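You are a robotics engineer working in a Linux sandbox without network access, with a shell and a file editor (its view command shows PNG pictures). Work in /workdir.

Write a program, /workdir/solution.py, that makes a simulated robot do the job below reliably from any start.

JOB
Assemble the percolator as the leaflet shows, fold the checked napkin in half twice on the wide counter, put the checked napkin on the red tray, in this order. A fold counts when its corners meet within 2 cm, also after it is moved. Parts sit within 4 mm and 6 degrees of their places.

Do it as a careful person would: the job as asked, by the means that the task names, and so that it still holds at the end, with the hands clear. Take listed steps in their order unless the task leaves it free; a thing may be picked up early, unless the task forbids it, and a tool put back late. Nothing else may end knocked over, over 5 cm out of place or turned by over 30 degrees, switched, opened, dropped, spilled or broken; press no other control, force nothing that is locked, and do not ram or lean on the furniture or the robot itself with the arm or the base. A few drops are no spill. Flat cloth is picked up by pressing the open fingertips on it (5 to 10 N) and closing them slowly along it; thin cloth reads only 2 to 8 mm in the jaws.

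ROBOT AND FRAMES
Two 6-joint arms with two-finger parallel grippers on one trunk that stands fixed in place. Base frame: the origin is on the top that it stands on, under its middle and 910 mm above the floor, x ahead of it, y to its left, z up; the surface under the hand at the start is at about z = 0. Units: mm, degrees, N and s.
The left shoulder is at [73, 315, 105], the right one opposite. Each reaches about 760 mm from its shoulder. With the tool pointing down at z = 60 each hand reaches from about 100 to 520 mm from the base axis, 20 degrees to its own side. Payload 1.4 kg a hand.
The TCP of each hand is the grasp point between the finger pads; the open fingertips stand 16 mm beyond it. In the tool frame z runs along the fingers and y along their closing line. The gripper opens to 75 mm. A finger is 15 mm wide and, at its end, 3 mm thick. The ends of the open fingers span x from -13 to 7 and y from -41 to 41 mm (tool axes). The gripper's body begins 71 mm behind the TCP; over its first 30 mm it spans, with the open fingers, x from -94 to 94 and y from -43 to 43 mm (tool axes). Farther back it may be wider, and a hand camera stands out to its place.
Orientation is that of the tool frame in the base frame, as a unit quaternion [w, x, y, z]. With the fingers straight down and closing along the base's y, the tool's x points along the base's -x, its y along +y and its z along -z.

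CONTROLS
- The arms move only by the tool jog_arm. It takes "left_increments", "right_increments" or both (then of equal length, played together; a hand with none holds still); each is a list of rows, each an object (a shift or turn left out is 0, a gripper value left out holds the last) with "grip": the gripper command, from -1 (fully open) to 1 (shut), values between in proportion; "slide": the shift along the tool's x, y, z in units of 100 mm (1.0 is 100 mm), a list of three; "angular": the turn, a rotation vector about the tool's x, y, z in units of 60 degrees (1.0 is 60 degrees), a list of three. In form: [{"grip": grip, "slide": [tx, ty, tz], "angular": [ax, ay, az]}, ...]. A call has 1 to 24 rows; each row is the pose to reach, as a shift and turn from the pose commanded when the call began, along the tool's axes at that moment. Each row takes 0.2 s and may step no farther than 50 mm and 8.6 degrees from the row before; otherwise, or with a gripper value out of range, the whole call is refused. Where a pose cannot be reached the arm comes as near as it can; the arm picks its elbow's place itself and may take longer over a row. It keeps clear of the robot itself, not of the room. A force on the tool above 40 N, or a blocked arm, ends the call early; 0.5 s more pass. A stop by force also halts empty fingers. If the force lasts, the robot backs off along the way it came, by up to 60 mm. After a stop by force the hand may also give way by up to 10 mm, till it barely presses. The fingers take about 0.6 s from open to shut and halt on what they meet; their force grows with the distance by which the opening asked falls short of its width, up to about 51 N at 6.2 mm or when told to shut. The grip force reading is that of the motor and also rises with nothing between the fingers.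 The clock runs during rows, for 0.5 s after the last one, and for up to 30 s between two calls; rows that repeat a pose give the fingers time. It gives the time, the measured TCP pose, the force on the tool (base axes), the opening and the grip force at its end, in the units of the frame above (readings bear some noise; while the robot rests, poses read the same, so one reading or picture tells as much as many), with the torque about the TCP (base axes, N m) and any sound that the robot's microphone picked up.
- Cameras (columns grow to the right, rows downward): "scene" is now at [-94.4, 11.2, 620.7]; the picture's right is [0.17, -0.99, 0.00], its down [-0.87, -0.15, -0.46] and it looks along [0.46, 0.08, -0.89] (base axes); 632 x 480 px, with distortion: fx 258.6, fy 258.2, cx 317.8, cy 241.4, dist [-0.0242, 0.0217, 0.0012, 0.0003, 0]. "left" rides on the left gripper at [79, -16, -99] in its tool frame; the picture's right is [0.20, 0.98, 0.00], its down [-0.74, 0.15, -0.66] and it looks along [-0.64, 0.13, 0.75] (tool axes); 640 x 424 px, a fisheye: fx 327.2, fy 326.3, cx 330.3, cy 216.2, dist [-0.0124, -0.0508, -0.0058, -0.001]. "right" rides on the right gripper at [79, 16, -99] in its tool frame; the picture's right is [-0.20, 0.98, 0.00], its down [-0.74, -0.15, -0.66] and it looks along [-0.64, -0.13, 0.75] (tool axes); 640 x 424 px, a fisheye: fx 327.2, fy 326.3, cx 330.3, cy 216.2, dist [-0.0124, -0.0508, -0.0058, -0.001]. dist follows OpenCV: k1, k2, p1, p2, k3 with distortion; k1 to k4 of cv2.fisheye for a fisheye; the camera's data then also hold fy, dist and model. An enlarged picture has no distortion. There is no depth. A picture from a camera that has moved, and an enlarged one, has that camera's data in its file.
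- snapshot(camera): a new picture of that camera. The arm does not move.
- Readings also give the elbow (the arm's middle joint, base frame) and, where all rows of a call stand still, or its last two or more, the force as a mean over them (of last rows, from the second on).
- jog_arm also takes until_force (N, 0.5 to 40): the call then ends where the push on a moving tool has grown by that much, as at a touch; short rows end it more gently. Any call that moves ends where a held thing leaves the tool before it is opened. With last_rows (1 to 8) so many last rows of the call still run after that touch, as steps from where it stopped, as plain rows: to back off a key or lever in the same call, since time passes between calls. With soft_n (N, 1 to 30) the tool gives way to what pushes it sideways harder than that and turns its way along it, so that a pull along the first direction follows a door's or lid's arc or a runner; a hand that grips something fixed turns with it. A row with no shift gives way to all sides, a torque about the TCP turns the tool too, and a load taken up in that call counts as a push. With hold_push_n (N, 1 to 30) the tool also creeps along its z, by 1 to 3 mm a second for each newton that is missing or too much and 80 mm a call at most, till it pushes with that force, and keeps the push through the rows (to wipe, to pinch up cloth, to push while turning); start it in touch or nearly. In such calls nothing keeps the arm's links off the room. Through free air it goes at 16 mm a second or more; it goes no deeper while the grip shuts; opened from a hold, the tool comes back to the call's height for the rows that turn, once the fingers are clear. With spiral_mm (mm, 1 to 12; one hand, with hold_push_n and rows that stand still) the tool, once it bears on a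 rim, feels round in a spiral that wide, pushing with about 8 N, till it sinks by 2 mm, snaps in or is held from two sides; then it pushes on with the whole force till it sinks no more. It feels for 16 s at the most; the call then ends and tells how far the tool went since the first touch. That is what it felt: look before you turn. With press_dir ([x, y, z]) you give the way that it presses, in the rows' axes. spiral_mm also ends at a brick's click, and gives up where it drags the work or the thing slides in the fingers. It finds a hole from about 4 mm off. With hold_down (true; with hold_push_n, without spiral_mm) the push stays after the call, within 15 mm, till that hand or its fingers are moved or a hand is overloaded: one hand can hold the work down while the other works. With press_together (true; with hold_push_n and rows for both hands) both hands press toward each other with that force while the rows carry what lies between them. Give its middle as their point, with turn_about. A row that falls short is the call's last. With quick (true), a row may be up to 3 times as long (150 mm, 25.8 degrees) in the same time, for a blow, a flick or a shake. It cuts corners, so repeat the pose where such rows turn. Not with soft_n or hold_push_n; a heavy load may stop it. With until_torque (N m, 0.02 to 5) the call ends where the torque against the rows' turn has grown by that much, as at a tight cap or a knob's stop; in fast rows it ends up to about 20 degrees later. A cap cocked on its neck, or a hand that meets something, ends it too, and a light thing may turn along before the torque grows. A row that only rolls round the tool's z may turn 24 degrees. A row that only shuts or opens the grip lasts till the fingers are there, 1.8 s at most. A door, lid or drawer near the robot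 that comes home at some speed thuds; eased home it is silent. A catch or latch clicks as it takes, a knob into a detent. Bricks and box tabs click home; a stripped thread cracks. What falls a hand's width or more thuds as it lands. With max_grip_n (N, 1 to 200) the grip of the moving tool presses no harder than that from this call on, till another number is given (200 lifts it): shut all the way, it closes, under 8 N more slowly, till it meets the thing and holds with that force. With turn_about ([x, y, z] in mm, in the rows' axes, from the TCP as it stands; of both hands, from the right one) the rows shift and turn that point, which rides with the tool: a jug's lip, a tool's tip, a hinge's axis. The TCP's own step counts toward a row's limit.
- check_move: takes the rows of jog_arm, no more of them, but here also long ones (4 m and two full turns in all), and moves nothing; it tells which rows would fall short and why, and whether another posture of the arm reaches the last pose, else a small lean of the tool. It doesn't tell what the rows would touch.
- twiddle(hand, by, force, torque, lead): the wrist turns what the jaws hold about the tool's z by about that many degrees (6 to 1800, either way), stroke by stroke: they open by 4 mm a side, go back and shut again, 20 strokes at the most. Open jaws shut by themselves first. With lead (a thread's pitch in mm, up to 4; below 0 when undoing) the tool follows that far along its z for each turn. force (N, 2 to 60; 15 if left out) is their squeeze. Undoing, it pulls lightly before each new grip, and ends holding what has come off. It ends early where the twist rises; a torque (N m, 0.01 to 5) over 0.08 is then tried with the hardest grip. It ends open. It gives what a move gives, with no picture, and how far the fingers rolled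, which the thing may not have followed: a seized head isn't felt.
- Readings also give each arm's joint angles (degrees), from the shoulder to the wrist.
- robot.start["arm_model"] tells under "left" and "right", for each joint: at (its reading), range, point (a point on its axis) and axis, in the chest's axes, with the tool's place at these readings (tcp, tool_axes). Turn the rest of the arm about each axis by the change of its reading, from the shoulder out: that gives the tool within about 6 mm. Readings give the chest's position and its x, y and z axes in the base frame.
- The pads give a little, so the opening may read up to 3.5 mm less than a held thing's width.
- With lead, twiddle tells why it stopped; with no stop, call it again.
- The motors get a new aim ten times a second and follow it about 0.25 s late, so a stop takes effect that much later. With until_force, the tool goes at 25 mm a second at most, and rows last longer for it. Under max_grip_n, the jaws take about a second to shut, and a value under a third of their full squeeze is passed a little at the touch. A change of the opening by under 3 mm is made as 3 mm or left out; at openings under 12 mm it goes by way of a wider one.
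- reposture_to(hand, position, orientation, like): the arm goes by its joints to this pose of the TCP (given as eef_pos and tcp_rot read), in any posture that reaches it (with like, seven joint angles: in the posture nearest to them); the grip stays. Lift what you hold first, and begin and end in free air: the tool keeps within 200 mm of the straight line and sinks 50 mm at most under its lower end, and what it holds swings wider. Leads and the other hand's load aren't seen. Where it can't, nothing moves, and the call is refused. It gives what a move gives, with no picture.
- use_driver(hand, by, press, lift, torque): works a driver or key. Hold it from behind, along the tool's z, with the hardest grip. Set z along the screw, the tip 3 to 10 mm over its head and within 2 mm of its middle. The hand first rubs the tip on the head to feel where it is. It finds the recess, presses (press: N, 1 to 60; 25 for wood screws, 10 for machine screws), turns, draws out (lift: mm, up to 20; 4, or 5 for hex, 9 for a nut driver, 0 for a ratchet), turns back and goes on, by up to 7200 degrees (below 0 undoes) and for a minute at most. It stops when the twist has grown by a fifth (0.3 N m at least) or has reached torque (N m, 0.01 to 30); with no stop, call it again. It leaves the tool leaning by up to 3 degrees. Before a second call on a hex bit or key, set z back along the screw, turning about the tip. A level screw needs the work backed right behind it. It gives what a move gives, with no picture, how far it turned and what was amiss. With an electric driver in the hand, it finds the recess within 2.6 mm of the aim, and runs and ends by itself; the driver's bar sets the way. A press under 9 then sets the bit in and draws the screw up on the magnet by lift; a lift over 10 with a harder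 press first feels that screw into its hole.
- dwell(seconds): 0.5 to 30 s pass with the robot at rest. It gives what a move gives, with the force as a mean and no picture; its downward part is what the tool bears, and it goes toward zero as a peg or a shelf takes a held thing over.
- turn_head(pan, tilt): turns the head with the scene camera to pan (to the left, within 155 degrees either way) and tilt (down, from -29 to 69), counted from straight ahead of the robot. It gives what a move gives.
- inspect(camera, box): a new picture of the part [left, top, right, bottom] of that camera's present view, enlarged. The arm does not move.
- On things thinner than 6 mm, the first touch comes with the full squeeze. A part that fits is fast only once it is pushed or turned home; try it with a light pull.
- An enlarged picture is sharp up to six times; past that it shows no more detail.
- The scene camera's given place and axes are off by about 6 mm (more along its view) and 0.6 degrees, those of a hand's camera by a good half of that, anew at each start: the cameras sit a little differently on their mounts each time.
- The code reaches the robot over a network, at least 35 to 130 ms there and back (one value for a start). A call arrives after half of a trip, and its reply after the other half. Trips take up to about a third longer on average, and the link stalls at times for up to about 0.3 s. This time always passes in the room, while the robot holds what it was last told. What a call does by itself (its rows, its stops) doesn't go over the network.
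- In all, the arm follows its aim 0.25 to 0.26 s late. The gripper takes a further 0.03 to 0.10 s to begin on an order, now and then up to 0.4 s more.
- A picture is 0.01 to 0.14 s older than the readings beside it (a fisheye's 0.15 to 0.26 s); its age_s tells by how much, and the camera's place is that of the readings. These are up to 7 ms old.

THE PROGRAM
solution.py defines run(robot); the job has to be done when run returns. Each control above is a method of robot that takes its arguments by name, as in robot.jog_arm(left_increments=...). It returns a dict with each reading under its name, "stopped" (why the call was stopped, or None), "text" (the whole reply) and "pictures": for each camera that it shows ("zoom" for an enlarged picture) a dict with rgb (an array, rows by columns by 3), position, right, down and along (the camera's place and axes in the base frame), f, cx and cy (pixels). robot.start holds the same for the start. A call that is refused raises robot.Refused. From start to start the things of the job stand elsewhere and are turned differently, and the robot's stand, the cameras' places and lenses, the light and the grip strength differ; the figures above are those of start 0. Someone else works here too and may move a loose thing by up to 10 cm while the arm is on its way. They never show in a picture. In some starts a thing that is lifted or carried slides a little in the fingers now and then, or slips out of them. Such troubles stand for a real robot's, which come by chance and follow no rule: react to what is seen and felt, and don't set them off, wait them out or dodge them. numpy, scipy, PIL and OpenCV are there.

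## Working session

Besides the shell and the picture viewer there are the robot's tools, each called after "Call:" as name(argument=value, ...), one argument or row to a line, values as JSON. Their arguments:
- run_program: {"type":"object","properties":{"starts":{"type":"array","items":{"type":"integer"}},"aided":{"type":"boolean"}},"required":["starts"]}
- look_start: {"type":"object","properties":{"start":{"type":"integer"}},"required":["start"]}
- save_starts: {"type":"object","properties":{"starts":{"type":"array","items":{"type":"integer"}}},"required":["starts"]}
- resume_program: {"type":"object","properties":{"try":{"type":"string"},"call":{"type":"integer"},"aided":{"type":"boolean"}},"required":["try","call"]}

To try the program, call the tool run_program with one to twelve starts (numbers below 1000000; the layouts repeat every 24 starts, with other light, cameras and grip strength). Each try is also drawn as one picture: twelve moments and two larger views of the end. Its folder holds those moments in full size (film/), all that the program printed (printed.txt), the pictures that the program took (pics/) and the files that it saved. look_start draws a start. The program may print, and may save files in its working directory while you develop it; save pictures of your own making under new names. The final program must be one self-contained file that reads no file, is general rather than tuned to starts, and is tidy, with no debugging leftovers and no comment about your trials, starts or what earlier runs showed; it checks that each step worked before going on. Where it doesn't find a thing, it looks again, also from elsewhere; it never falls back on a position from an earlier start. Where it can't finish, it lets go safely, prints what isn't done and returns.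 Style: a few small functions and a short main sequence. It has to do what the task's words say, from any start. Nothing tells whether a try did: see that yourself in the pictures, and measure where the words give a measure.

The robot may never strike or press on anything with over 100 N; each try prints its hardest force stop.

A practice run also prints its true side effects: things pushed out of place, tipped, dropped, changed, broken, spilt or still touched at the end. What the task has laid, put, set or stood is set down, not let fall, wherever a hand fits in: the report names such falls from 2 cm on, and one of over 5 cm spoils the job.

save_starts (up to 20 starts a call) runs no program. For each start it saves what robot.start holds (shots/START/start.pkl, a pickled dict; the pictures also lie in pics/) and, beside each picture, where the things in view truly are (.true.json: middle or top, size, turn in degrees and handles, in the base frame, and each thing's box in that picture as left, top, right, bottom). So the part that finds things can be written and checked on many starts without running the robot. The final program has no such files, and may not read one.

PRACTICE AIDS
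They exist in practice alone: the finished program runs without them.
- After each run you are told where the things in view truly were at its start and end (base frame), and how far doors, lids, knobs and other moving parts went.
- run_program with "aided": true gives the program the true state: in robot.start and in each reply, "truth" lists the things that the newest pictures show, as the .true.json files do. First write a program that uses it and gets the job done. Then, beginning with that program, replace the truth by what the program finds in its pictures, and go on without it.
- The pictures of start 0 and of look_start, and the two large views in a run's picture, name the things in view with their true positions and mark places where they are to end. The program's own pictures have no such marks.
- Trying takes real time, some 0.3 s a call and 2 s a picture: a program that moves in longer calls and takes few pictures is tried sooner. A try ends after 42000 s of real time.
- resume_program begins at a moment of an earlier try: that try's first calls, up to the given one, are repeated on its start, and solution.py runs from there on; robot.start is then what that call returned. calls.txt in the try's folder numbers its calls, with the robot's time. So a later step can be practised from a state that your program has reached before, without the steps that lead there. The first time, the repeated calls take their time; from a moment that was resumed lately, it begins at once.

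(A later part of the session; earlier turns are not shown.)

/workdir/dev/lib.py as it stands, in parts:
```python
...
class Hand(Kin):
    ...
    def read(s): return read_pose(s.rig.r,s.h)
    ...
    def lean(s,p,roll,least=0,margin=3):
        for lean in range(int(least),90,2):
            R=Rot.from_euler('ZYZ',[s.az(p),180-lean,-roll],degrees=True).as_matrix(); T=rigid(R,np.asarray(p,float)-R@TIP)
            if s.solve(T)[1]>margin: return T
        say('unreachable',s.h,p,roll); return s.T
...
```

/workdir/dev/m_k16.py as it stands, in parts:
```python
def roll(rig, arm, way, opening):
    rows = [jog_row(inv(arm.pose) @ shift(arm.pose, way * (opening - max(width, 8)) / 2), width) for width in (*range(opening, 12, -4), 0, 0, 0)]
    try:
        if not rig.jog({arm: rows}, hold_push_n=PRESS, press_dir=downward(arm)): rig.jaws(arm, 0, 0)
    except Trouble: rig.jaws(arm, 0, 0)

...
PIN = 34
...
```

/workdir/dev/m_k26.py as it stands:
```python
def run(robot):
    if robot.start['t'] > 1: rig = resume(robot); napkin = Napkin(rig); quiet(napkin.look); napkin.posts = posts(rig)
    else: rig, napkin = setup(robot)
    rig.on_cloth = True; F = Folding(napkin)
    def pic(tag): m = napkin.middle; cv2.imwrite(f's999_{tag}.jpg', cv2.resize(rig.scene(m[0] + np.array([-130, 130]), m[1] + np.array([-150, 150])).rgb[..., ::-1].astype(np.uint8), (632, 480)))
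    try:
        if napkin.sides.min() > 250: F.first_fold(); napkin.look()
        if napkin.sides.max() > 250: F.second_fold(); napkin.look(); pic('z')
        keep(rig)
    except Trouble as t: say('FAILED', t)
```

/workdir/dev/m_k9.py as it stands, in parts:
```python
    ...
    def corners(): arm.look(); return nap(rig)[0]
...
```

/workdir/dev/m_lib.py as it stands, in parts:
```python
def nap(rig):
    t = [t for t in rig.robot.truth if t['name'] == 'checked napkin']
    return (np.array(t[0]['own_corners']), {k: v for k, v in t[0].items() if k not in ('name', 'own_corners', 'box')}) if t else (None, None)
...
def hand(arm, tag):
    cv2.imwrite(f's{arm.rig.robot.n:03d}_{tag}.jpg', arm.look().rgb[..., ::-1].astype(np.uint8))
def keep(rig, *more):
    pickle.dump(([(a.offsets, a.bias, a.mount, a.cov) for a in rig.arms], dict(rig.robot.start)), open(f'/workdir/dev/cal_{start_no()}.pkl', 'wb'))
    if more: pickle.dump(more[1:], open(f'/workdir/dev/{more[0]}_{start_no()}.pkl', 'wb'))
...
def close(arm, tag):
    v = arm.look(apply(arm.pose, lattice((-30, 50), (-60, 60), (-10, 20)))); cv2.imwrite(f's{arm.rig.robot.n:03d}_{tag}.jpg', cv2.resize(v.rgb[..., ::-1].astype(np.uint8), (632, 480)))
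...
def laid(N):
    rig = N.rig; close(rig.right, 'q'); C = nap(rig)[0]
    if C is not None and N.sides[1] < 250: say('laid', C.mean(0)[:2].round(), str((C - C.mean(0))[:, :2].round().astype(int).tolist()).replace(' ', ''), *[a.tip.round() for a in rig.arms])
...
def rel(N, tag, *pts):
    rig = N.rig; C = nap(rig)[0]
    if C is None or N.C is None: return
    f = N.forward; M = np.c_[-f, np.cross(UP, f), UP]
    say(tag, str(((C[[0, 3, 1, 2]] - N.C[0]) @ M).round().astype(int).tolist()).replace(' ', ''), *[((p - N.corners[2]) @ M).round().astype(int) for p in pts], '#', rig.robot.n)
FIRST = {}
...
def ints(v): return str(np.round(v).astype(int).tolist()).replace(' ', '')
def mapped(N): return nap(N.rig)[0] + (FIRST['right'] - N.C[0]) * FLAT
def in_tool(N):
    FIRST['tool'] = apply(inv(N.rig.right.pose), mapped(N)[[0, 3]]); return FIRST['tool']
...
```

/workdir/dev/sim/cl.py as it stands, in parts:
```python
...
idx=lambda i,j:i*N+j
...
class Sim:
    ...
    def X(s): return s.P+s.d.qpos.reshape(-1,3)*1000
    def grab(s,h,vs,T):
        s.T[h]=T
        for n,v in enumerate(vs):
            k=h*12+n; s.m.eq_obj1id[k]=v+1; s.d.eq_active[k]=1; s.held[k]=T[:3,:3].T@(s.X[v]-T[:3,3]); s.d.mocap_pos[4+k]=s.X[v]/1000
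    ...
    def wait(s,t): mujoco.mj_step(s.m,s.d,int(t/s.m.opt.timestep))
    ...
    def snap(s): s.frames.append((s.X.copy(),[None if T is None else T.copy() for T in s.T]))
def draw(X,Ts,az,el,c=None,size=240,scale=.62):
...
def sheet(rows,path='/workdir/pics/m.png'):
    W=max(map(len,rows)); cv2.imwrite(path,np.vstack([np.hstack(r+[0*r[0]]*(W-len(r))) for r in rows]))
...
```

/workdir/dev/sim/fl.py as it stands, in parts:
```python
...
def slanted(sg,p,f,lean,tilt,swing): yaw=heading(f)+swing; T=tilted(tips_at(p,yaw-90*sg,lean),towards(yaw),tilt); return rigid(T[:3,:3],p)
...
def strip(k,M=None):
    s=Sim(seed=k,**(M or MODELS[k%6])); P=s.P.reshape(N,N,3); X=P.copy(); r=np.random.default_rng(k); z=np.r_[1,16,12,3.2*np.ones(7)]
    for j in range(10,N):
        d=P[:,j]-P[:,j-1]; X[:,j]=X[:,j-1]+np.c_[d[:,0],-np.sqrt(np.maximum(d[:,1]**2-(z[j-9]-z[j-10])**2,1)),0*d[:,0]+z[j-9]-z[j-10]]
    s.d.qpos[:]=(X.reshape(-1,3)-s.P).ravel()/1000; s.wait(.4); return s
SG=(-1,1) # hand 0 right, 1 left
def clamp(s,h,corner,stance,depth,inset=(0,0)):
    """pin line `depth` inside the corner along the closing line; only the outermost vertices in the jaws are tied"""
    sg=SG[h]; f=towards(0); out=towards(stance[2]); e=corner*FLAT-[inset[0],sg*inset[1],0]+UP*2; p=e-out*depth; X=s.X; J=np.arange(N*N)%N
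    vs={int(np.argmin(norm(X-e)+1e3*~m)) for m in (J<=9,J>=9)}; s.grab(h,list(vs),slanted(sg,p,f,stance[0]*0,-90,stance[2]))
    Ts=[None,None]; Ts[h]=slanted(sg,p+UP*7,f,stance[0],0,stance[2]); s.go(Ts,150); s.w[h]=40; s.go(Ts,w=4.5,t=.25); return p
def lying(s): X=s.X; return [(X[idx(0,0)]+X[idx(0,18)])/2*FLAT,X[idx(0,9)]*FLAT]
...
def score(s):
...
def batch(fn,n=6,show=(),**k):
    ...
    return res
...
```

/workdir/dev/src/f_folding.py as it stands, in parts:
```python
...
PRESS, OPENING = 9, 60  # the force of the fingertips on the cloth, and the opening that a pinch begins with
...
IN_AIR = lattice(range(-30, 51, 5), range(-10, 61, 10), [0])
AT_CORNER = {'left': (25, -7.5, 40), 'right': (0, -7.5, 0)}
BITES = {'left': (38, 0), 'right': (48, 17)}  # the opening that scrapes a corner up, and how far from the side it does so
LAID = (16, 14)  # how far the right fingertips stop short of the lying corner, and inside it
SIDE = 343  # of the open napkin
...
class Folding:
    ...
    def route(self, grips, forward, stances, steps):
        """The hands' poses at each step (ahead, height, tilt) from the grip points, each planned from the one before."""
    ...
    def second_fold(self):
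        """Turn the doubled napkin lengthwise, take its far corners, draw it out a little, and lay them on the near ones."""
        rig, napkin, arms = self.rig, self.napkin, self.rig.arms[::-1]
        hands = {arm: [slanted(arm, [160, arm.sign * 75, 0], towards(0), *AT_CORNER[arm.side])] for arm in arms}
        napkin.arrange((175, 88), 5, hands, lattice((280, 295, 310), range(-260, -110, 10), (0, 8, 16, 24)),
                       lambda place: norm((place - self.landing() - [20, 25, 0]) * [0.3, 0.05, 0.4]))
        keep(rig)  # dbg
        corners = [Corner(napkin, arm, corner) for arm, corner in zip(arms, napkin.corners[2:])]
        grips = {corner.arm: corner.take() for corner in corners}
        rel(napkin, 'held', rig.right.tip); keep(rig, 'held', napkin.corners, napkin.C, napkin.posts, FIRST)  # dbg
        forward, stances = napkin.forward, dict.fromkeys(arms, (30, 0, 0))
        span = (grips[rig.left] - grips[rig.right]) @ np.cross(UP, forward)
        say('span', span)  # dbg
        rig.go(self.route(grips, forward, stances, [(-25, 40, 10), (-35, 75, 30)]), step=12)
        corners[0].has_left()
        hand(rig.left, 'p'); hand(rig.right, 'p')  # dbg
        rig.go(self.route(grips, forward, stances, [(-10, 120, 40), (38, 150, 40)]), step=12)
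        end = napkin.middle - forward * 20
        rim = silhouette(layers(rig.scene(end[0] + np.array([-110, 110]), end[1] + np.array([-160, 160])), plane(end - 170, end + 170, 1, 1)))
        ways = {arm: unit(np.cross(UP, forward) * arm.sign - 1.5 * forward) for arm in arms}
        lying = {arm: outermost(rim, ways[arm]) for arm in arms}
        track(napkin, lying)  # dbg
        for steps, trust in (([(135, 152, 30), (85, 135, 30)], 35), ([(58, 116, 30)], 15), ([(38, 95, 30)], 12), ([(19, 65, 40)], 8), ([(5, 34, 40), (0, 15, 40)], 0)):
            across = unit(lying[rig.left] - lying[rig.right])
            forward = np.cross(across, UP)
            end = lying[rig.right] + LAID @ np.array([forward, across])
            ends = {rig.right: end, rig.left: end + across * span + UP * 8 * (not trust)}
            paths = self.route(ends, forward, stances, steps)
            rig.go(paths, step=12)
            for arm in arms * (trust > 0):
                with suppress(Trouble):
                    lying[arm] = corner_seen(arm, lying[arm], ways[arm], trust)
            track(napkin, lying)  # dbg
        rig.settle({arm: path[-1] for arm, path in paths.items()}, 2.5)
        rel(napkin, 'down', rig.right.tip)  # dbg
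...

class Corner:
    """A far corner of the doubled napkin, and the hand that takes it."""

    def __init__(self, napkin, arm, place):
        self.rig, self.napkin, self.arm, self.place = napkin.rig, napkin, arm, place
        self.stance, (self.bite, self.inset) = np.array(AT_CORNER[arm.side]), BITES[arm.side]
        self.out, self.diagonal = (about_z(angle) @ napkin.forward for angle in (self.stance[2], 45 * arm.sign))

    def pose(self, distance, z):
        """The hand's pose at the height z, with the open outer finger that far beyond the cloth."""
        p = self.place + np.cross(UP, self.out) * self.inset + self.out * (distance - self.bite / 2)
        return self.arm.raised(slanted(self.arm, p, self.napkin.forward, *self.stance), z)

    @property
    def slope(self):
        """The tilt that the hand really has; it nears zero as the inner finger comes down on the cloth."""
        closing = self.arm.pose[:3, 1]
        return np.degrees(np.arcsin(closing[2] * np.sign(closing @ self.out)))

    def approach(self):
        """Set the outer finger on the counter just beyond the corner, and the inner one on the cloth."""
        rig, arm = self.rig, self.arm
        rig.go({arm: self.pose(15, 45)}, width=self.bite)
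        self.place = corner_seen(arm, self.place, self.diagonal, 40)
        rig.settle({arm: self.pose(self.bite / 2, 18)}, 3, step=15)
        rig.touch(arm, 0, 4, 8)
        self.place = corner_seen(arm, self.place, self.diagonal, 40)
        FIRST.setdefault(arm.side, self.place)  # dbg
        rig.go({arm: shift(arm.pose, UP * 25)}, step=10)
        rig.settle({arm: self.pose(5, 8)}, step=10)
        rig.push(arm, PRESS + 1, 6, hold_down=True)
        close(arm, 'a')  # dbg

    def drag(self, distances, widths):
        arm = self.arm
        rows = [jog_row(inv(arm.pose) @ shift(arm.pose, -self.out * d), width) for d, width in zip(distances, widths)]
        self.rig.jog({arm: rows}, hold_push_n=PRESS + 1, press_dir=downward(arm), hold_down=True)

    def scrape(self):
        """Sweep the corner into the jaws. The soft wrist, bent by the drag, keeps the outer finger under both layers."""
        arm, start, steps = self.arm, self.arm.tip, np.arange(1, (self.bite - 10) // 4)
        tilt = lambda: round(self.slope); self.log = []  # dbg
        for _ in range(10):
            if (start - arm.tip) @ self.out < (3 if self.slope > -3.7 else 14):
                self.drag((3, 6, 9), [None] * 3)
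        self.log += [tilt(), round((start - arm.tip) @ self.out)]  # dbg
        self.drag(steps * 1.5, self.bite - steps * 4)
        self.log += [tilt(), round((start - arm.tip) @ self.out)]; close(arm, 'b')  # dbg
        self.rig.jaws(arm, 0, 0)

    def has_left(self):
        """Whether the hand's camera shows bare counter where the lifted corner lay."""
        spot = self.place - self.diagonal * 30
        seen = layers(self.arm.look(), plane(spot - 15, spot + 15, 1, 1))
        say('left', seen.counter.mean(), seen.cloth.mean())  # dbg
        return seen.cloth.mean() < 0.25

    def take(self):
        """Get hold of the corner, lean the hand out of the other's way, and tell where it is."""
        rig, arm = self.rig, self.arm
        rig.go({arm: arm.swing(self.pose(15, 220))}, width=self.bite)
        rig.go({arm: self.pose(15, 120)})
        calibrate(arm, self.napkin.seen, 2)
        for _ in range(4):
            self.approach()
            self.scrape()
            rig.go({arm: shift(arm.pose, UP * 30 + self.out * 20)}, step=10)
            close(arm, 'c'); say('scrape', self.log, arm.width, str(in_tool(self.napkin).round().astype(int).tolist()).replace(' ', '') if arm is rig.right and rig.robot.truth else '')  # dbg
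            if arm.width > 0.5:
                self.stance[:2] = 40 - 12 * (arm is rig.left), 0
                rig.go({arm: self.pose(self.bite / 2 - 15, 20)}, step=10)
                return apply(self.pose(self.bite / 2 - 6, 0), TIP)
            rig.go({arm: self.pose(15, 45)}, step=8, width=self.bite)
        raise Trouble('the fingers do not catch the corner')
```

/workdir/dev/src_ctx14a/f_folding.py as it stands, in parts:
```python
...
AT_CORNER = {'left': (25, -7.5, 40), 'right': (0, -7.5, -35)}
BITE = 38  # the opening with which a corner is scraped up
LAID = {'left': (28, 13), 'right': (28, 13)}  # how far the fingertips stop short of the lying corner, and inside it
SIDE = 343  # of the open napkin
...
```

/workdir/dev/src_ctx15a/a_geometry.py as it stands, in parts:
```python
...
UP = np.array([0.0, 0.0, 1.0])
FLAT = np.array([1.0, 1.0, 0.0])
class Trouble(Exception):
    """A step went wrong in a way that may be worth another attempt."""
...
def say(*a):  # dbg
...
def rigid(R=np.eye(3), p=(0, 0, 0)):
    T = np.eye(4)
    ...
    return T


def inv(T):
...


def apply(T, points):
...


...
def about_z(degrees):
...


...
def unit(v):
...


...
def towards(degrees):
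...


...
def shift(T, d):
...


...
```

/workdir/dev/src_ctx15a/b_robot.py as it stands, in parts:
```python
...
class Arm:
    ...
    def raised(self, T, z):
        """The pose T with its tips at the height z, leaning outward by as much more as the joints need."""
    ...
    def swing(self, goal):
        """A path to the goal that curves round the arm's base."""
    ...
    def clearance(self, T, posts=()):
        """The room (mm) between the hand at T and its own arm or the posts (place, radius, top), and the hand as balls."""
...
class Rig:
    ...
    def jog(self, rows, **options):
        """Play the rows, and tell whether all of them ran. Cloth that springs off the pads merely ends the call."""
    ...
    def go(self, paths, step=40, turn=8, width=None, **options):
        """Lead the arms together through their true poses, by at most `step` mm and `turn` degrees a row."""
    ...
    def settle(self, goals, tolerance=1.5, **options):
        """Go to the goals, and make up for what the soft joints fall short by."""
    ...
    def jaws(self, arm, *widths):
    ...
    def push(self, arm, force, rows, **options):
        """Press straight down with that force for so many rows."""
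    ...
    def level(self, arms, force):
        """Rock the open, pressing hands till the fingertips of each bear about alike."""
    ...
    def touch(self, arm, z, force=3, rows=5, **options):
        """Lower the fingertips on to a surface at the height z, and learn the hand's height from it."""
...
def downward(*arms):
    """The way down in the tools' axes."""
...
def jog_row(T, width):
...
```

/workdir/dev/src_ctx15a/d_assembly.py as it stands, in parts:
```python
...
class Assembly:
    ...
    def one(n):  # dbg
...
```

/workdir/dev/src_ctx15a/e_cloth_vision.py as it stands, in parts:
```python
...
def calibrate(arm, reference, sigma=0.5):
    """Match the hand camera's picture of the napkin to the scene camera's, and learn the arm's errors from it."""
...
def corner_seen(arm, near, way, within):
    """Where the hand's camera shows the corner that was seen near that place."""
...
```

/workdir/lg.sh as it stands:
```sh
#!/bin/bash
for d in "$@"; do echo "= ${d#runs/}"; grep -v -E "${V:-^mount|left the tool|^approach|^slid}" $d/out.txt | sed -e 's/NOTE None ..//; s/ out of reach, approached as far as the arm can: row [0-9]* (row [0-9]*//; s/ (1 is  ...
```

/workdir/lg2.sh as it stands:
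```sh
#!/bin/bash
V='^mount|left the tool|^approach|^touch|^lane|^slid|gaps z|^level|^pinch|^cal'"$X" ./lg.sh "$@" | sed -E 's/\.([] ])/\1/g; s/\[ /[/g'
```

```bash
cd /workdir/dev/sim && cat > t4.py <<'E'
from fl import *
I=lambda v:str(np.round(v).astype(int).tolist()).replace(' ','')
def t(k):
    s=strip(k); X=s.X.copy(); f=towards(0); out=[]
    p=clamp(s,1,X[idx(18,9)],(25,0,40),12); fr=[]
    for a,y,z in ((-5,0,45),(-20,0,70),(-40,-5,90),(-70,-10,100)):
        s.go([None,slanted(1,p+[a,y,z],f,30,20,0)],100); s.wait(.2); out+=[I((s.X-X)[idx(18,1)]),I(s.X[idx(18,17),2]),' ']; s.snap()
    print(*out,flush=True); return s.frames
with Pool(2) as p: R=p.map(t,range(6),1)
sheet([[draw(*f,-50,20,c=(90,-86,30),scale=.85) for f in R[k]] for k in (0,1)])
E
python3 t4.py
```

```text
[7,33,0] 3   [10,47,0] 12   [10,52,4] 36   [4,52,22] 51  
[-2,16,0] 3   [2,30,0] 4   [3,41,5] 14   [-3,44,23] 33  
[-2,15,0] 3   [0,30,0] 5   [0,41,5] 8   [-8,38,29] 30  
[3,28,0] 3   [4,42,0] 3   [4,48,8] 10   [-1,48,27] 28  
[11,13,0] 3   [15,30,1] 3   [14,40,12] 14   [-4,36,30] 35  
[1,28,0] 3   [1,33,0] 3   [2,46,1] 5   [-1,53,13] 24  
```

```bash
cd /workdir/dev/sim && sed -i 's/for a,y,z in .*:$/for a,y,z in ((-25,-25,45),(-40,-40,65),(-55,-55,80),(-70,-70,95)):/; s/(25,0,40),12); fr=\[\]/(25,0,40),D); p=X[idx(18,9)]/; s/^def t(k):/D=int(sys.argv[1])\ndef t(k):/; s/f,30,20,0)/f,30,0,20)/' t4.py && python3 t4.py 12 && python3 t4.py 30
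```

```text
[4,17,0] 4   [4,17,0] 14   [3,17,0] 23   [3,17,3] 38  
[-5,11,0] 3   [-5,12,0] 3   [-5,13,0] 4   [-5,14,0] 8  
[-3,8,0] 3   [-3,9,0] 7   [-3,8,0] 13   [-3,9,3] 28  
[1,17,0] 3   [1,17,0] 7   [1,18,0] 17   [0,19,1] 29  
[-5,18,0] 3   [-5,17,0] 3   [-5,18,0] 3   [-5,17,0] 4  
[7,6,0] 3   [7,7,0] 3   [7,7,0] 5   [7,7,6] 8  
[-4,26,0] 3   [-4,26,0] 13   [-4,26,1] 28   [-6,24,10] 45  
[-6,26,0] 3   [-6,26,0] 3   [-6,27,0] 6   [-7,26,6] 17  
[-5,25,0] 5   [-5,25,0] 16   [-5,25,1] 31   [-6,24,9] 48  
[-2,19,0] 3   [-2,19,0] 3   [-2,19,4] 6   [-5,16,16] 14  
[-4,30,0] 3   [-3,30,0] 3   [-3,30,0] 3   [-4,28,8] 13  
[2,16,0] 3   [3,19,0] 4   [2,19,4] 7   [-1,16,15] 16  
```

```bash
cd /workdir && python3 - <<'E'
p='dev/src/f_folding.py'; s=open(p).read()
def rep(a,b):
    global s
    assert s.count(a)==1,a; s=s.replace(a,b)
a=s.index("BITES = "); b=s.index("LAID = ")
s=s[:a]+"BITE = 38  # the opening with which a corner is scraped up\n"+s[b:]
rep("'right': (0, -7.5, 0)}","'right': (25, 0, 0)}")
a=s.index("        corners = [Corner(napkin"); b=s.index("        end = napkin.middle - forward * 20")
s=s[:a]+'''        loose, creased = (Corner(napkin, arm, corner) for arm, corner in zip(arms, napkin.corners[2:]))
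        loose.locate()
        creased.locate()
        creased.peel()
        grips = {rig.right: loose.clamp()}
        rel(napkin, 'held', rig.right.tip, rig.left.tip); keep(rig, 'held', napkin.corners, napkin.C, napkin.posts, FIRST)  # dbg
        forward, stances, span = napkin.forward, dict.fromkeys(arms, (30, 0, 0)), 140
        grips[rig.left] = grips[rig.right] + np.cross(UP, forward) * span
        rig.go(self.route(grips, forward, stances, [(-35, 85, 30)]), step=12)
        hand(rig.left, 'p'); hand(rig.right, 'p')  # dbg
        rig.go(self.route(grips, forward, stances, [(-10, 120, 40), (38, 150, 40)]), step=12)
'''+s[b:]
s=s[:s.index("class Corner:")]+'''class Corner:
    """A far corner of the doubled napkin, and the hand that takes it."""

    def __init__(self, napkin, arm, place):
        self.rig, self.napkin, self.arm, self.place = napkin.rig, napkin, arm, place
        self.stance = np.array(AT_CORNER[arm.side])
        self.out, self.diagonal = (about_z(angle) @ napkin.forward for angle in (self.stance[2], 45 * arm.sign))

    def pose(self, distance, z):
        """The hand's pose at the height z, with the open outer finger that far beyond the cloth."""
        p = self.place + self.out * (distance - BITE / 2)
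        return self.arm.raised(slanted(self.arm, p, self.napkin.forward, *self.stance), z)

    @property
    def slope(self):
        """The tilt that the hand really has; it nears zero as the inner finger comes down on the cloth."""
        closing = self.arm.pose[:3, 1]
        return np.degrees(np.arcsin(closing[2] * np.sign(closing @ self.out)))

    def look(self):
        self.place = corner_seen(self.arm, self.place, self.diagonal, 40)

    def locate(self):
        """Bring the hand over the corner, and find the counter's height and the corner's place from there."""
        rig, arm = self.rig, self.arm
        rig.go({arm: arm.swing(self.pose(15, 220))}, width=BITE)
        rig.go({arm: self.pose(15, 120)})
        calibrate(arm, self.napkin.seen, 2)
        rig.go({arm: self.pose(15, 45)})
        self.look()
        rig.settle({arm: self.pose(BITE / 2, 18)}, 3, step=15)
        rig.touch(arm, 0, 4, 8)
        rig.go({arm: shift(arm.pose, UP * 25)}, step=10)
        rig.go({arm: self.pose(15, 30)}, step=10)
        self.look()
        FIRST.setdefault(arm.side, self.place)  # dbg
        if arm is rig.right:
            rig.go({arm: slanted(arm, self.place + self.diagonal * 30 + UP * 70, self.napkin.forward, 45, 0, 0)}, width=65)

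    def drag(self, distances, widths):
        arm = self.arm
        rows = [jog_row(inv(arm.pose) @ shift(arm.pose, -self.out * d), width) for d, width in zip(distances, widths)]
        self.rig.jog({arm: rows}, hold_push_n=PRESS + 1, press_dir=downward(arm), hold_down=True)

    def scrape(self):
        """Sweep the corner into the jaws. The soft wrist, bent by the drag, keeps the outer finger on the counter."""
        rig, arm = self.rig, self.arm
        rig.settle({arm: self.pose(5, 8)}, step=10)
        rig.push(arm, PRESS + 1, 6, hold_down=True)
        start, steps = arm.tip, np.arange(1, (BITE - 10) // 4)
        for _ in range(10):
            if (start - arm.tip) @ self.out < (3 if self.slope > -3.7 else 14):
                self.drag((3, 6, 9), [None] * 3)
        self.drag(steps * 1.5, BITE - steps * 4)
        rig.jaws(arm, 0, 0)
        say('scrape', round((start - arm.tip) @ self.out), arm.width)  # dbg
        rig.go({arm: shift(arm.pose, UP * 30 + self.out * 10)}, step=10)

    def peel(self):
        """Take the corner at the crease and turn it over like a page, which raises the other corner too."""
        rig, arm = self.rig, self.arm
        for _ in range(4):
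            self.scrape()
            if arm.width > 0.5:
                rel(self.napkin, 'K', arm.tip)  # dbg
                for along, z in ((60, 65), (94, 95), (112, 112)):
                    rig.go({arm: slanted(arm, self.place - self.diagonal * along + UP * z, self.napkin.forward, 30, 0, 20)}, step=10)
                    hand(rig.right, 'a'); rel(self.napkin, 'up', arm.tip)  # dbg
                    if nap(rig)[0][[0, 3], 2].min() > 20: break  # dbg
                return
            rig.go({arm: self.pose(15, 45)}, step=8, width=BITE)
            self.look()
        raise Trouble('the fingers do not catch the corner')

    def clamp(self):
        """Take both layers of the raised corner by their faces."""
        rig, arm, forward = self.rig, self.arm, self.napkin.forward
        keep(rig, 'up', self.napkin.corners, self.napkin.C, self.napkin.posts, FIRST)  # dbg
        corner = mapped(self.napkin)[[0, 3]].mean(0)
        T = slanted(arm, corner - forward * 8 + np.cross(UP, forward) * 18 - UP * 12, forward, 35, 0, 0)
        rig.go({arm: shift(T, -T[:3, 2] * 45)}, step=15)
        hand(arm, 'b')  # dbg
        rig.settle({arm: T}, step=10)
        close(arm, 'c')  # dbg
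        rig.jaws(arm, 45, 30, 15, 0, 0)
        close(arm, 'c'); say('clamp', arm.width, ints(in_tool(self.napkin)))  # dbg
        return arm.tip * FLAT
'''
open(p,'w').write(s)
E
python3 dev/build.py dev/m_k26.py
```

```text
1584 lines
```

Call:
resume_program(
  try="103_start113",
  call=122,
  aided=true,
)

```text
start 113: the program ran to its end; ended at 262 s after 85 calls; force stops 0; side effects: none; picture: runs/117_start113/film.png
truly, at the start (base frame, mm): percolator middle [354.0, 130.0, 58.0], turned -171.0 degrees; pump stem middle [406.0, 272.0, 56.0], turned -91.0 degrees; coil spring middle [351.0, 337.0, 12.0], turned -91.0 degrees; coffee strainer middle [414.0, 398.0, 22.0], turned -91.0 degrees; spreader disc middle [282.0, 400.0, 10.0], turned -91.0 degrees; percolator lid middle [288.0, 276.0, 24.0], turned -91.0 degrees; checked napkin middle [415.0, -180.0, 0.0], its own corners [[209.0, -39.0, 1.0], [275.0, -375.0, 1.0], [612.0, -316.0, 1.0], [545.0, 21.0, 1.0]], 100% lying open; wide counter top [400.0, 70.0, 0.0], turned -90.0 degrees; red tray top [347.0, 333.0, 4.0], turned -91.0 degrees; red tray middle [347.0, 333.0, 6.0], turned -91.0 degrees; microwave door middle [481.0, -493.0, 144.0], turned to 0.0 degrees (shut 0.0, open 100.0); microwave time dial middle [236.0, -468.0, 149.0], turned to 0.0 degrees (shut 0.0, open 330.0); microwave stop button middle [258.0, -477.0, 47.0], slid to -0.0 (shut 0.0, open 2.0); microwave start button middle [214.0, -477.0, 47.0], slid to -0.0 (shut 0.0, open 2.0); percolator leaflet middle [708.0, 161.0, 133.0], turned -84.0 degrees; microwave turntable middle [472.0, -663.0, 49.0], turned to 0.0 degrees (shut 0.0, open 90.0)
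truly, at the end (base frame, mm): percolator middle [354.0, 130.0, 58.0], turned -171.0 degrees; pump stem middle [406.0, 272.0, 56.0], turned -91.0 degrees; coil spring middle [351.0, 337.0, 12.0], turned -91.0 degrees; coffee strainer middle [414.0, 398.0, 22.0], turned -91.0 degrees; spreader disc middle [282.0, 400.0, 10.0], turned -91.0 degrees; percolator lid middle [288.0, 276.0, 24.0], turned -91.0 degrees; checked napkin middle [323.0, -79.0, 5.0], its own corners [[274.0, -171.0, 17.0], [302.0, -192.0, 1.0], [299.0, -192.0, 2.0], [260.0, -159.0, 19.0]], 28% lying open; wide counter top [400.0, 70.0, 0.0], turned -90.0 degrees; red tray top [347.0, 333.0, 4.0], turned -91.0 degrees; microwave time dial middle [236.0, -468.0, 149.0], turned to 0.0 degrees (shut 0.0, open 330.0); microwave door middle [481.0, -493.0, 144.0], turned to 0.0 degrees (shut 0.0, open 100.0); microwave stop button middle [258.0, -477.0, 47.0], slid to -0.0 (shut 0.0, open 2.0); microwave start button middle [214.0, -477.0, 47.0], slid to -0.0 (shut 0.0, open 2.0); red tray middle [347.0, 333.0, 6.0], turned -91.0 degrees; glass dish middle [425.0, -678.0, 296.0], turned 180.0 degrees
truly, parts that move: microwave door turns from 0 (shut) to 100 (open) degrees: 0 at the start, 0 to 0 on the way, 0 at the end; microwave time dial turns from 0 (shut) to 330 (open) degrees: 0 at the start, 0 to 0 on the way, 0 at the end; microwave stop button slides from 0 (shut) to 2 (open) mm: -0 at the start, -0 to -0 on the way, -0 at the end; microwave start button slides from 0 (shut) to 2 (open) mm: -0 at the start, -0 to -0 on the way, -0 at the end; microwave turntable turns from 0 (shut) to 90 (open) degrees: 0 at the start, 0 to 0 on the way, 0 at the end
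```

```bash
cd /workdir; X='|^arr' ./lg2.sh runs/117*; python3 tags.py "a:0 a b c:0 c:1 p:0 p:1 L:3 L:5 R:3 R:5 z" 300 runs/117*
```

```text
= 117_start113
right hand: joint 4 at its end; short by 19.0 mm and 7.0 degrees)']
scrape 41 1.80
K [[0,0,0],[10,2,1],[340,-3,0],[346,1,1]] [60 143 10] # 34
up [[6,-1,0],[11,16,1],[347,-3,0],[353,0,1]] [65 139 47] # 36
up [[4,6,5],[13,18,14],[347,-4,0],[353,0,1]] [92 110 104] # 38
up [[6,5,12],[16,14,21],[347,-4,0],[353,0,1]] [104 99 112] # 40
clamp 1.40 [[0,1,19],[-19,-1,21]]
held [[19,29,2],[18,46,11],[320,-16,0],[323,-16,0]] [15 28 7] [104 99 112] # 48
trk 151 hand [1,0,7] corner [-8,2] w 171 7
trk 135 hand [0,5,10] corner [-1,11] w 175 22
trk 118 hand [1,3,9] corner [-4,12] w 177 25
trk 96 hand [2,4,9] corner [-4,14] w 175 26
trk 63 hand [2,5,10] corner [-3,20] w 171 27
trk 17 hand [0,2,1] corner [-3,20] w 171 27
down [[140,90,12],[156,105,12],[151,55,0],[154,55,1]] [138 92 16] # 80
look [337 -78] 19 [162 184] gaps 38 36 19 3 56 54 [[-7,10],[13,-19],[10,-18],[-16,26]] z 25 # 84
```

View /workdir/pics/m.png

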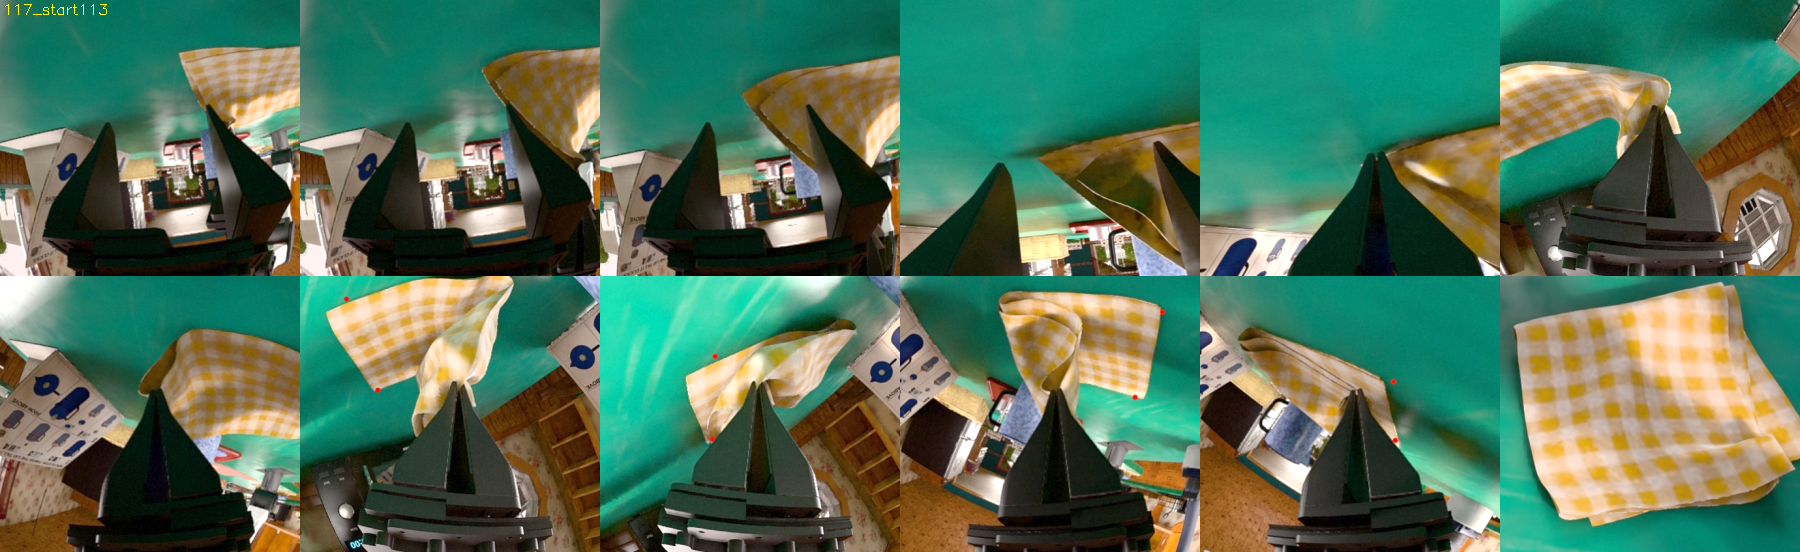

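```bash
cd /workdir/dev/sim && cat >> fl.py <<'E'
def deep(s,h,corner,stance,depth):
    sg=SG[h]; f=towards(0); out=towards(stance[2]); p=corner*FLAT-out*depth+UP*2; X=s.X; rel=X-p; a=rel@out; b=np.abs(rel@np.cross(UP,out))
    c=np.hypot(np.maximum(-a,0)*2,np.maximum(b-7,0)); J=np.arange(N*N)%N; vs=set()
    for m in (J<=9,J>=9): o=np.argsort(c+1e3*~m); vs|=set(o[:2])|set(v for v in o[:4] if c[v]<8)
    s.grab(h,list(vs),slanted(sg,p,f,0,-90,stance[2])); Ts=[None,None]; Ts[h]=slanted(sg,p,f,0,0,stance[2]); s.go(Ts,120); s.grab(h,list(vs),slanted(sg,p,f,*stance)); return p
I=lambda v:str(np.round(v).astype(int).tolist()).replace(' ','')
E
cat > t4.py <<'E'
from fl import *
def t(k):
    s=strip(k); X=s.X.copy(); f=towards(0); out=[]
    p=deep(s,1,X[idx(18,9)],(5,0,45),34); s.snap(); d=-towards(45); s.go([None,shift(s.T[1],UP*34+d*8)])
    for a,z in ((25,65),(60,95),(84,120)):
        s.go([None,slanted(1,p+d*a+UP*z,f,30,0,20)],100); s.wait(.2); out+=[I((s.X-X)[idx(18,0)]),I(s.X[idx(18,18),2]),' ']; s.snap()
    print(*out,flush=True); return s.frames
with Pool(2) as p: R=p.map(t,range(4),1)
sheet([[draw(*f,az,20,c=(70,-86,30),scale=.8) for f in R[k][1:] for az in (-80,20)] for k in (0,1)])
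E
python3 t4.py
```

```text
[0,1,15] 32   [-6,-5,30] 45   [-16,-14,52] 66  
[0,5,8] 19   [-5,-1,25] 38   [-15,21,26] 48  
[-1,3,12] 25   [-6,-2,28] 41   [-15,-9,49] 61  
[-1,-1,17] 30   [-8,-7,31] 43   [-19,-18,53] 65  
```

View /workdir/pics/m.png

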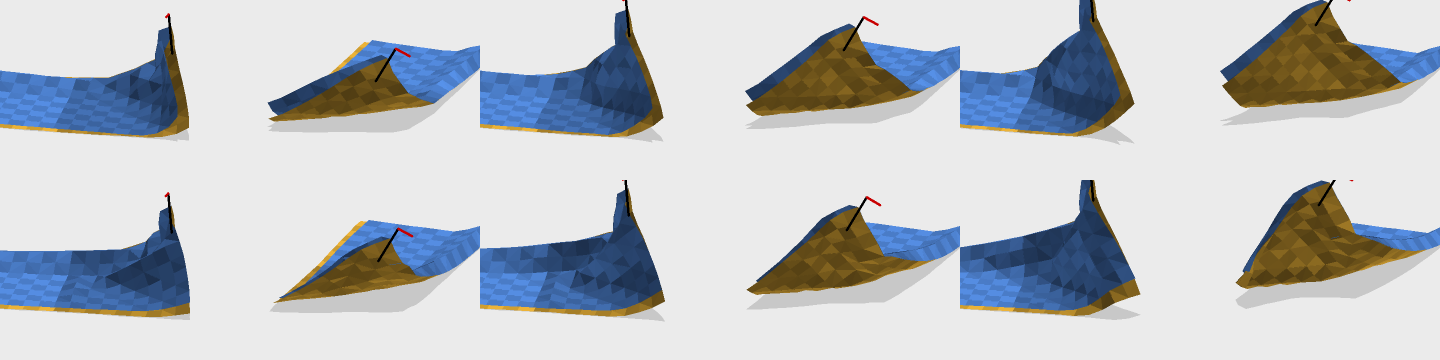

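```bash
cd /workdir && python3 tags.py "a:1 b:1 c:1" 320 runs/116* runs/115* && python3 -c "
import cv2,numpy as np; im=cv2.imread('pics/m.png'); cv2.imwrite('pics/m.png',np.hstack(np.split(im,2)))"
```

```text
(no output)
```

View /workdir/pics/m.png

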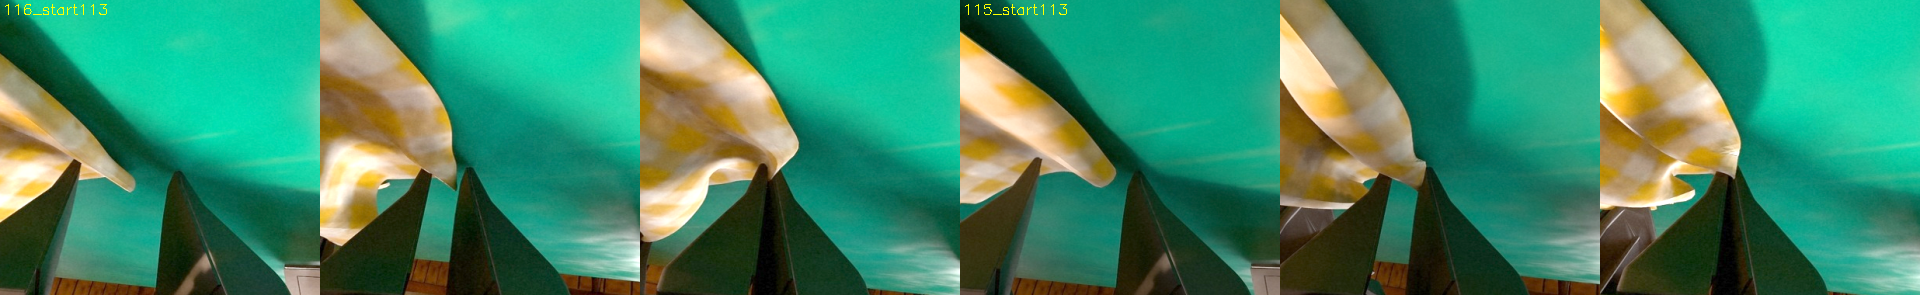

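```bash
cd /workdir/dev/sim && cat >> fl.py <<'E'
def tube(s):
    X=s.X; p=X[idx(18,9)]*FLAT-[4,4,0]; s.grab(1,[idx(18,9),idx(18,10)],slanted(1,p,towards(0),25,0,40)); return X[idx(18,9)]*FLAT
E
cat > t4.py <<'E'
from fl import *
def t(a):
    k,path=a; s=strip(k); X=s.X.copy(); f=towards(0); out=[]; p=tube(s)
    for q in path:
        s.go([None,slanted(1,p+q,f,30,20,0)],120); s.wait(.15); out+=[np.r_[(s.X-X)[idx(18,0)],s.X[idx(18,18),2]]]
    return out
for path in ([(-30,-15,70),(-70,-30,100),(-110,-45,115),(-140,-60,125)],[(-30,-20,80),(-60,-40,125),(-90,-55,150),(-130,-70,165)],[(-40,-10,60),(-80,-25,85),(-120,-45,95),(-150,-70,100)]):
    with Pool(2) as p: R=np.array(p.map(t,[(k,path) for k in range(4)],1))
    for j in (1,2,3): print(path[j],*[I(r[j]) for r in R])
E
python3 t4.py
```

```text
(-70, -30, 100) [2,33,1,27] [0,35,0,14] [2,27,2,29] [1,30,2,25]
(-110, -45, 115) [-3,55,15,44] [-4,57,5,25] [-4,42,22,50] [-4,49,20,46]
(-140, -60, 125) [-17,49,35,56] [-14,57,29,4] [-21,33,42,29] [-18,42,42,61]
(-60, -40, 125) [7,30,8,40] [5,28,5,29] [5,27,9,35] [6,27,9,40]
(-90, -55, 150) [2,36,32,65] [3,43,24,55] [0,32,33,55] [1,33,31,66]
(-130, -70, 165) [-13,40,60,84] [-8,53,53,64] [-40,91,28,60] [-15,32,63,91]
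(-80, -25, 85) [-8,40,0,9] [-4,35,0,14] [-3,35,0,18] [-7,39,0,11]
(-120, -45, 95) [-12,54,4,26] [-8,52,7,19] [-8,36,18,30] [-11,50,7,30]
(-150, -70, 100) [-16,50,17,34] [-15,46,18,3] [-26,21,23,1] [-16,46,20,42]
```

```bash
cd /workdir/dev/sim && cat >> fl.py <<'E'
def bite(s,h,T,w=60,back=45):
    Ts=[None,None]; s.T[h]=shift(T,-T[:3,2]*back); s.w[h]=w; Ts[h]=T; s.go(Ts,150); s.go(Ts,w=4.5,t=.5); q=apply(inv(T),s.X)
    vs=[v for v in range(N*N) if abs(q[v,1])<5 and q[v,2]<1 and -9+.9*q[v,2]<q[v,0]<11]; s.grab(h,vs[:12],T); return [divmod(v,N) for v in vs],q[[idx(18,0),idx(18,18)]]
def flipx(k,D=34,st=(35,0,30),inset=15,depth=15,lean=(30,30),laid=(20,15),lag=12,W=128,first=[(-35,85,20),(0,120,30),(30,140,30)],tilt=30,fin=45,lay=[(90,130),(40,95),(18,62),(5,34),(0,15)],sw=(0,0),go=let_go,v=0):
    s=strip(k); X=s.X.copy(); f=towards(0); r=np.random.default_rng(k); d=-towards(45)
    p=deep(s,1,X[idx(18,9)],(5,0,45),D); s.go([None,shift(s.T[1],UP*34+d*8)])
    for a,z in ((25,65),(60,95),(72,108)): s.go([None,slanted(1,p+d*a+UP*z,f,30,0,20)])
    s.wait(.1); c=s.X[[idx(18,0),idx(18,18)]].mean(0)+r.normal(0,2.5,3); T=slanted(-1,c,f,*st); T=shift(T,T[:3,:3]@[-inset,0,depth]); got=bite(s,0,T); s.snap()
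    if v: print(got[0],I(got[1]))
    G=[X[idx(18,0)]*FLAT+[-20,15,0]]; G+=[G[0]+[0,W,0]]
    for a,z,t in first: s.go([slanted(SG[h],G[h]+f*a+UP*z,f,lean[h],t,0) for h in (0,1)])
    s.snap()
    for a,z in lay:
        if z>40: Ly=lying(s); ac=unit(Ly[1]-Ly[0]); f=np.cross(ac,UP)
        s.go([slanted(SG[h],Ly[0]+f*(a+laid[0]+lag*h)+ac*(laid[1]+W*h)+UP*(z+8*h*(z<40)),f,lean[h],tilt if z>40 else fin,sw[h]) for h in (0,1)]); s.wait(.05)
        if (a,z) in (lay[1],lay[-1]): s.snap()
    go(s,f); s.snap(); return score(s),s.frames
E
time python3 -c "
from fl import *
batch(flipx,show=range(4),v=1)"
```

```text
[(18, 17)] [[21,-13,4],[5,-7,-4]]
[(18, 1), (18, 17), (18, 18)] [[13,0,-8],[5,2,-11]]
[(18, 1), (18, 17), (18, 18)] [[20,-3,-14],[6,1,-16]]
[(18, 1), (18, 17)] [[20,-1,-11],[11,1,-15]]
[(18, 1), (18, 2), (18, 17), (18, 18)] [[17,-3,-12],[9,0,-15]]
[(18, 1), (18, 17), (18, 18)] [[15,-10,7],[10,-4,-7]]
{v:1} max 17 16 13 20 19 20 | mean 4 4 1 1 3 -14 -1 6 | sd 5 5 3 4 3 3 4 0
real	0m42.505s
user	1m21.837s
sys	0m0.103s
```

View /workdir/pics/m.png

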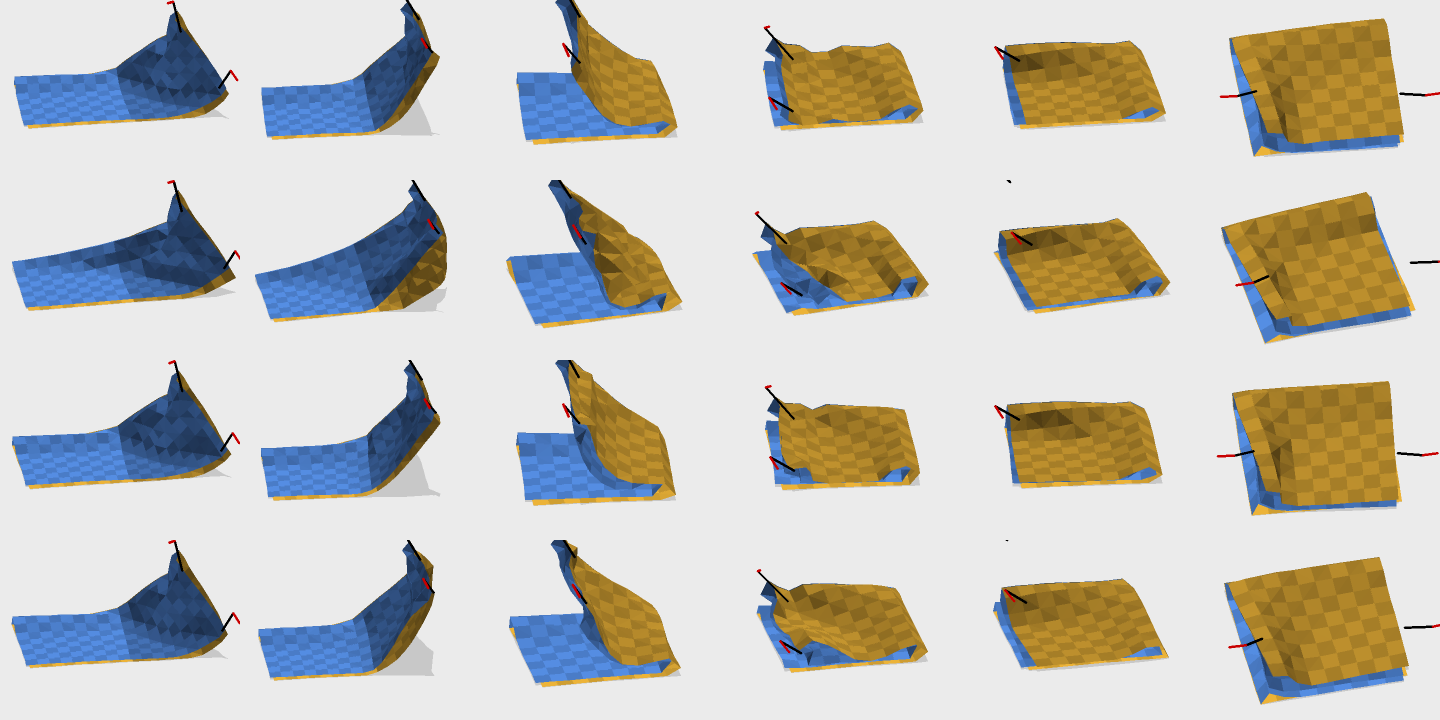

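```bash
cd /workdir; grep -hE '^([0-9]+,[0-9]+|A) ' runs/087_*/out.txt | cut -c1-110 | head -12; grep -E 'slanted\(A' dev/m_k16.py | cut -c1-170; python3 - <<'E'
p='dev/src/f_folding.py'; s=open(p).read()
def rep(a,b):
    global s
    assert s.count(a)==1,a; s=s.replace(a,b)
rep("BITE = 38  # the opening with which a corner is scraped up","BITE, PIN = 48, 34  # the opening with which a corner is rolled up, and how far inside it the other finger pins it")
rep("'left': (25, -7.5, 40)","'left': (20, -2, 45)")
rep("LAID = (16, 14)","LAID = (22, 10)")
a=s.index("    @property\n    def slope"); b=s.index("    def look(self):\n        self.place")
s=s[:a]+s[b:]
a=s.index("    def drag(self"); b=s.index("    def peel(self")
s=s[:a]+'''    def roll(self):
        """Pin the cloth with the inner finger, and roll the corner up against it with the outer one."""
        rig, arm = self.rig, self.arm
        rig.settle({arm: self.pose(BITE - PIN, 22)}, step=10)
        rig.settle({arm: self.pose(BITE - PIN, 8)}, step=10)
        rig.push(arm, PRESS, 6, hold_down=True)
        rig.level([arm], PRESS)
        close(arm, 'k'); t0 = arm.tip  # dbg
        rows = [jog_row(inv(arm.pose) @ shift(arm.pose, self.out * (max(width, 8) - BITE) / 2), width)
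                for width in (*range(BITE, 12, -4), 0)]
        rig.jog({arm: rows}, hold_push_n=PRESS, press_dir=downward(arm))
        rig.jaws(arm, 0, 0)
        say('roll', round((self.place - t0) @ self.out + BITE / 2), round((self.place - arm.tip) @ self.out), arm.width); close(arm, 'k')  # dbg
        rig.go({arm: shift(arm.pose, UP * 40 - self.out * 8)}, step=10)

'''+s[b:]
rep("self.scrape()","self.roll()")
rep("((60, 65), (94, 95), (112, 112))","((60, 65), (94, 95), (106, 108), (118, 120))")
rep("self.napkin.forward, 30, 0, 20)}","self.napkin.forward, 45, 0, 20)}")
rep(".min() > 20: break",".min() > 35: break")
rep('''[[0, 3]].mean(0)
        T = slanted(arm, corner - forward * 8 + np.cross(UP, forward) * 18 - UP * 12, forward, 35, 0, 0)''','''[0]
        T = slanted(arm, corner, forward, 35, 0, 20) @ rigid(p=(-17, 0, 14))
        say('T', arm.clearance(T)[0])  # dbg''')
rep("dict.fromkeys(arms, (30, 0, 0)), 140","dict.fromkeys(arms, (30, 0, 0)), 128")
rep("[(-35, 85, 30)]","[(-25, 85, 20)]"); rep("[(-10, 120, 40), (38, 150, 40)]","[(10, 120, 30), (55, 140, 30)]")
rep("(([(135, 152, 30), (85, 135, 30)], 35), ([(58, 116, 30)], 15), ([(38, 95, 30)], 12), ([(19, 65, 40)], 8),","(([(125, 138, 30), (85, 120, 30)], 35), ([(60, 105, 30)], 20), ([(40, 88, 30)], 20), ([(20, 60, 40)], 15),")
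rep("end + across * span + UP","end + across * span + forward * 12 + UP")
open(p,'w').write(s)
E
python3 dev/build.py dev/m_k26.py
```

```text
A [] 2.20 [-26.1 -17.5 3.2] # 111
A [] 1.80 [-23.5 -12.1 9.2] # 142
A [] 1.50 [-19.3 -12.3 6.4] # 113
    rig.go({A: slanted(A, pin + d * 25 + UP * 65, f, 45, 0, 25)}, step=10)
        rig.settle({A: slanted(A, pin + d * (55 + more * .8) + UP * (95 + more), f, 50, 0, 20)}, 4, step=10)
1575 lines
```

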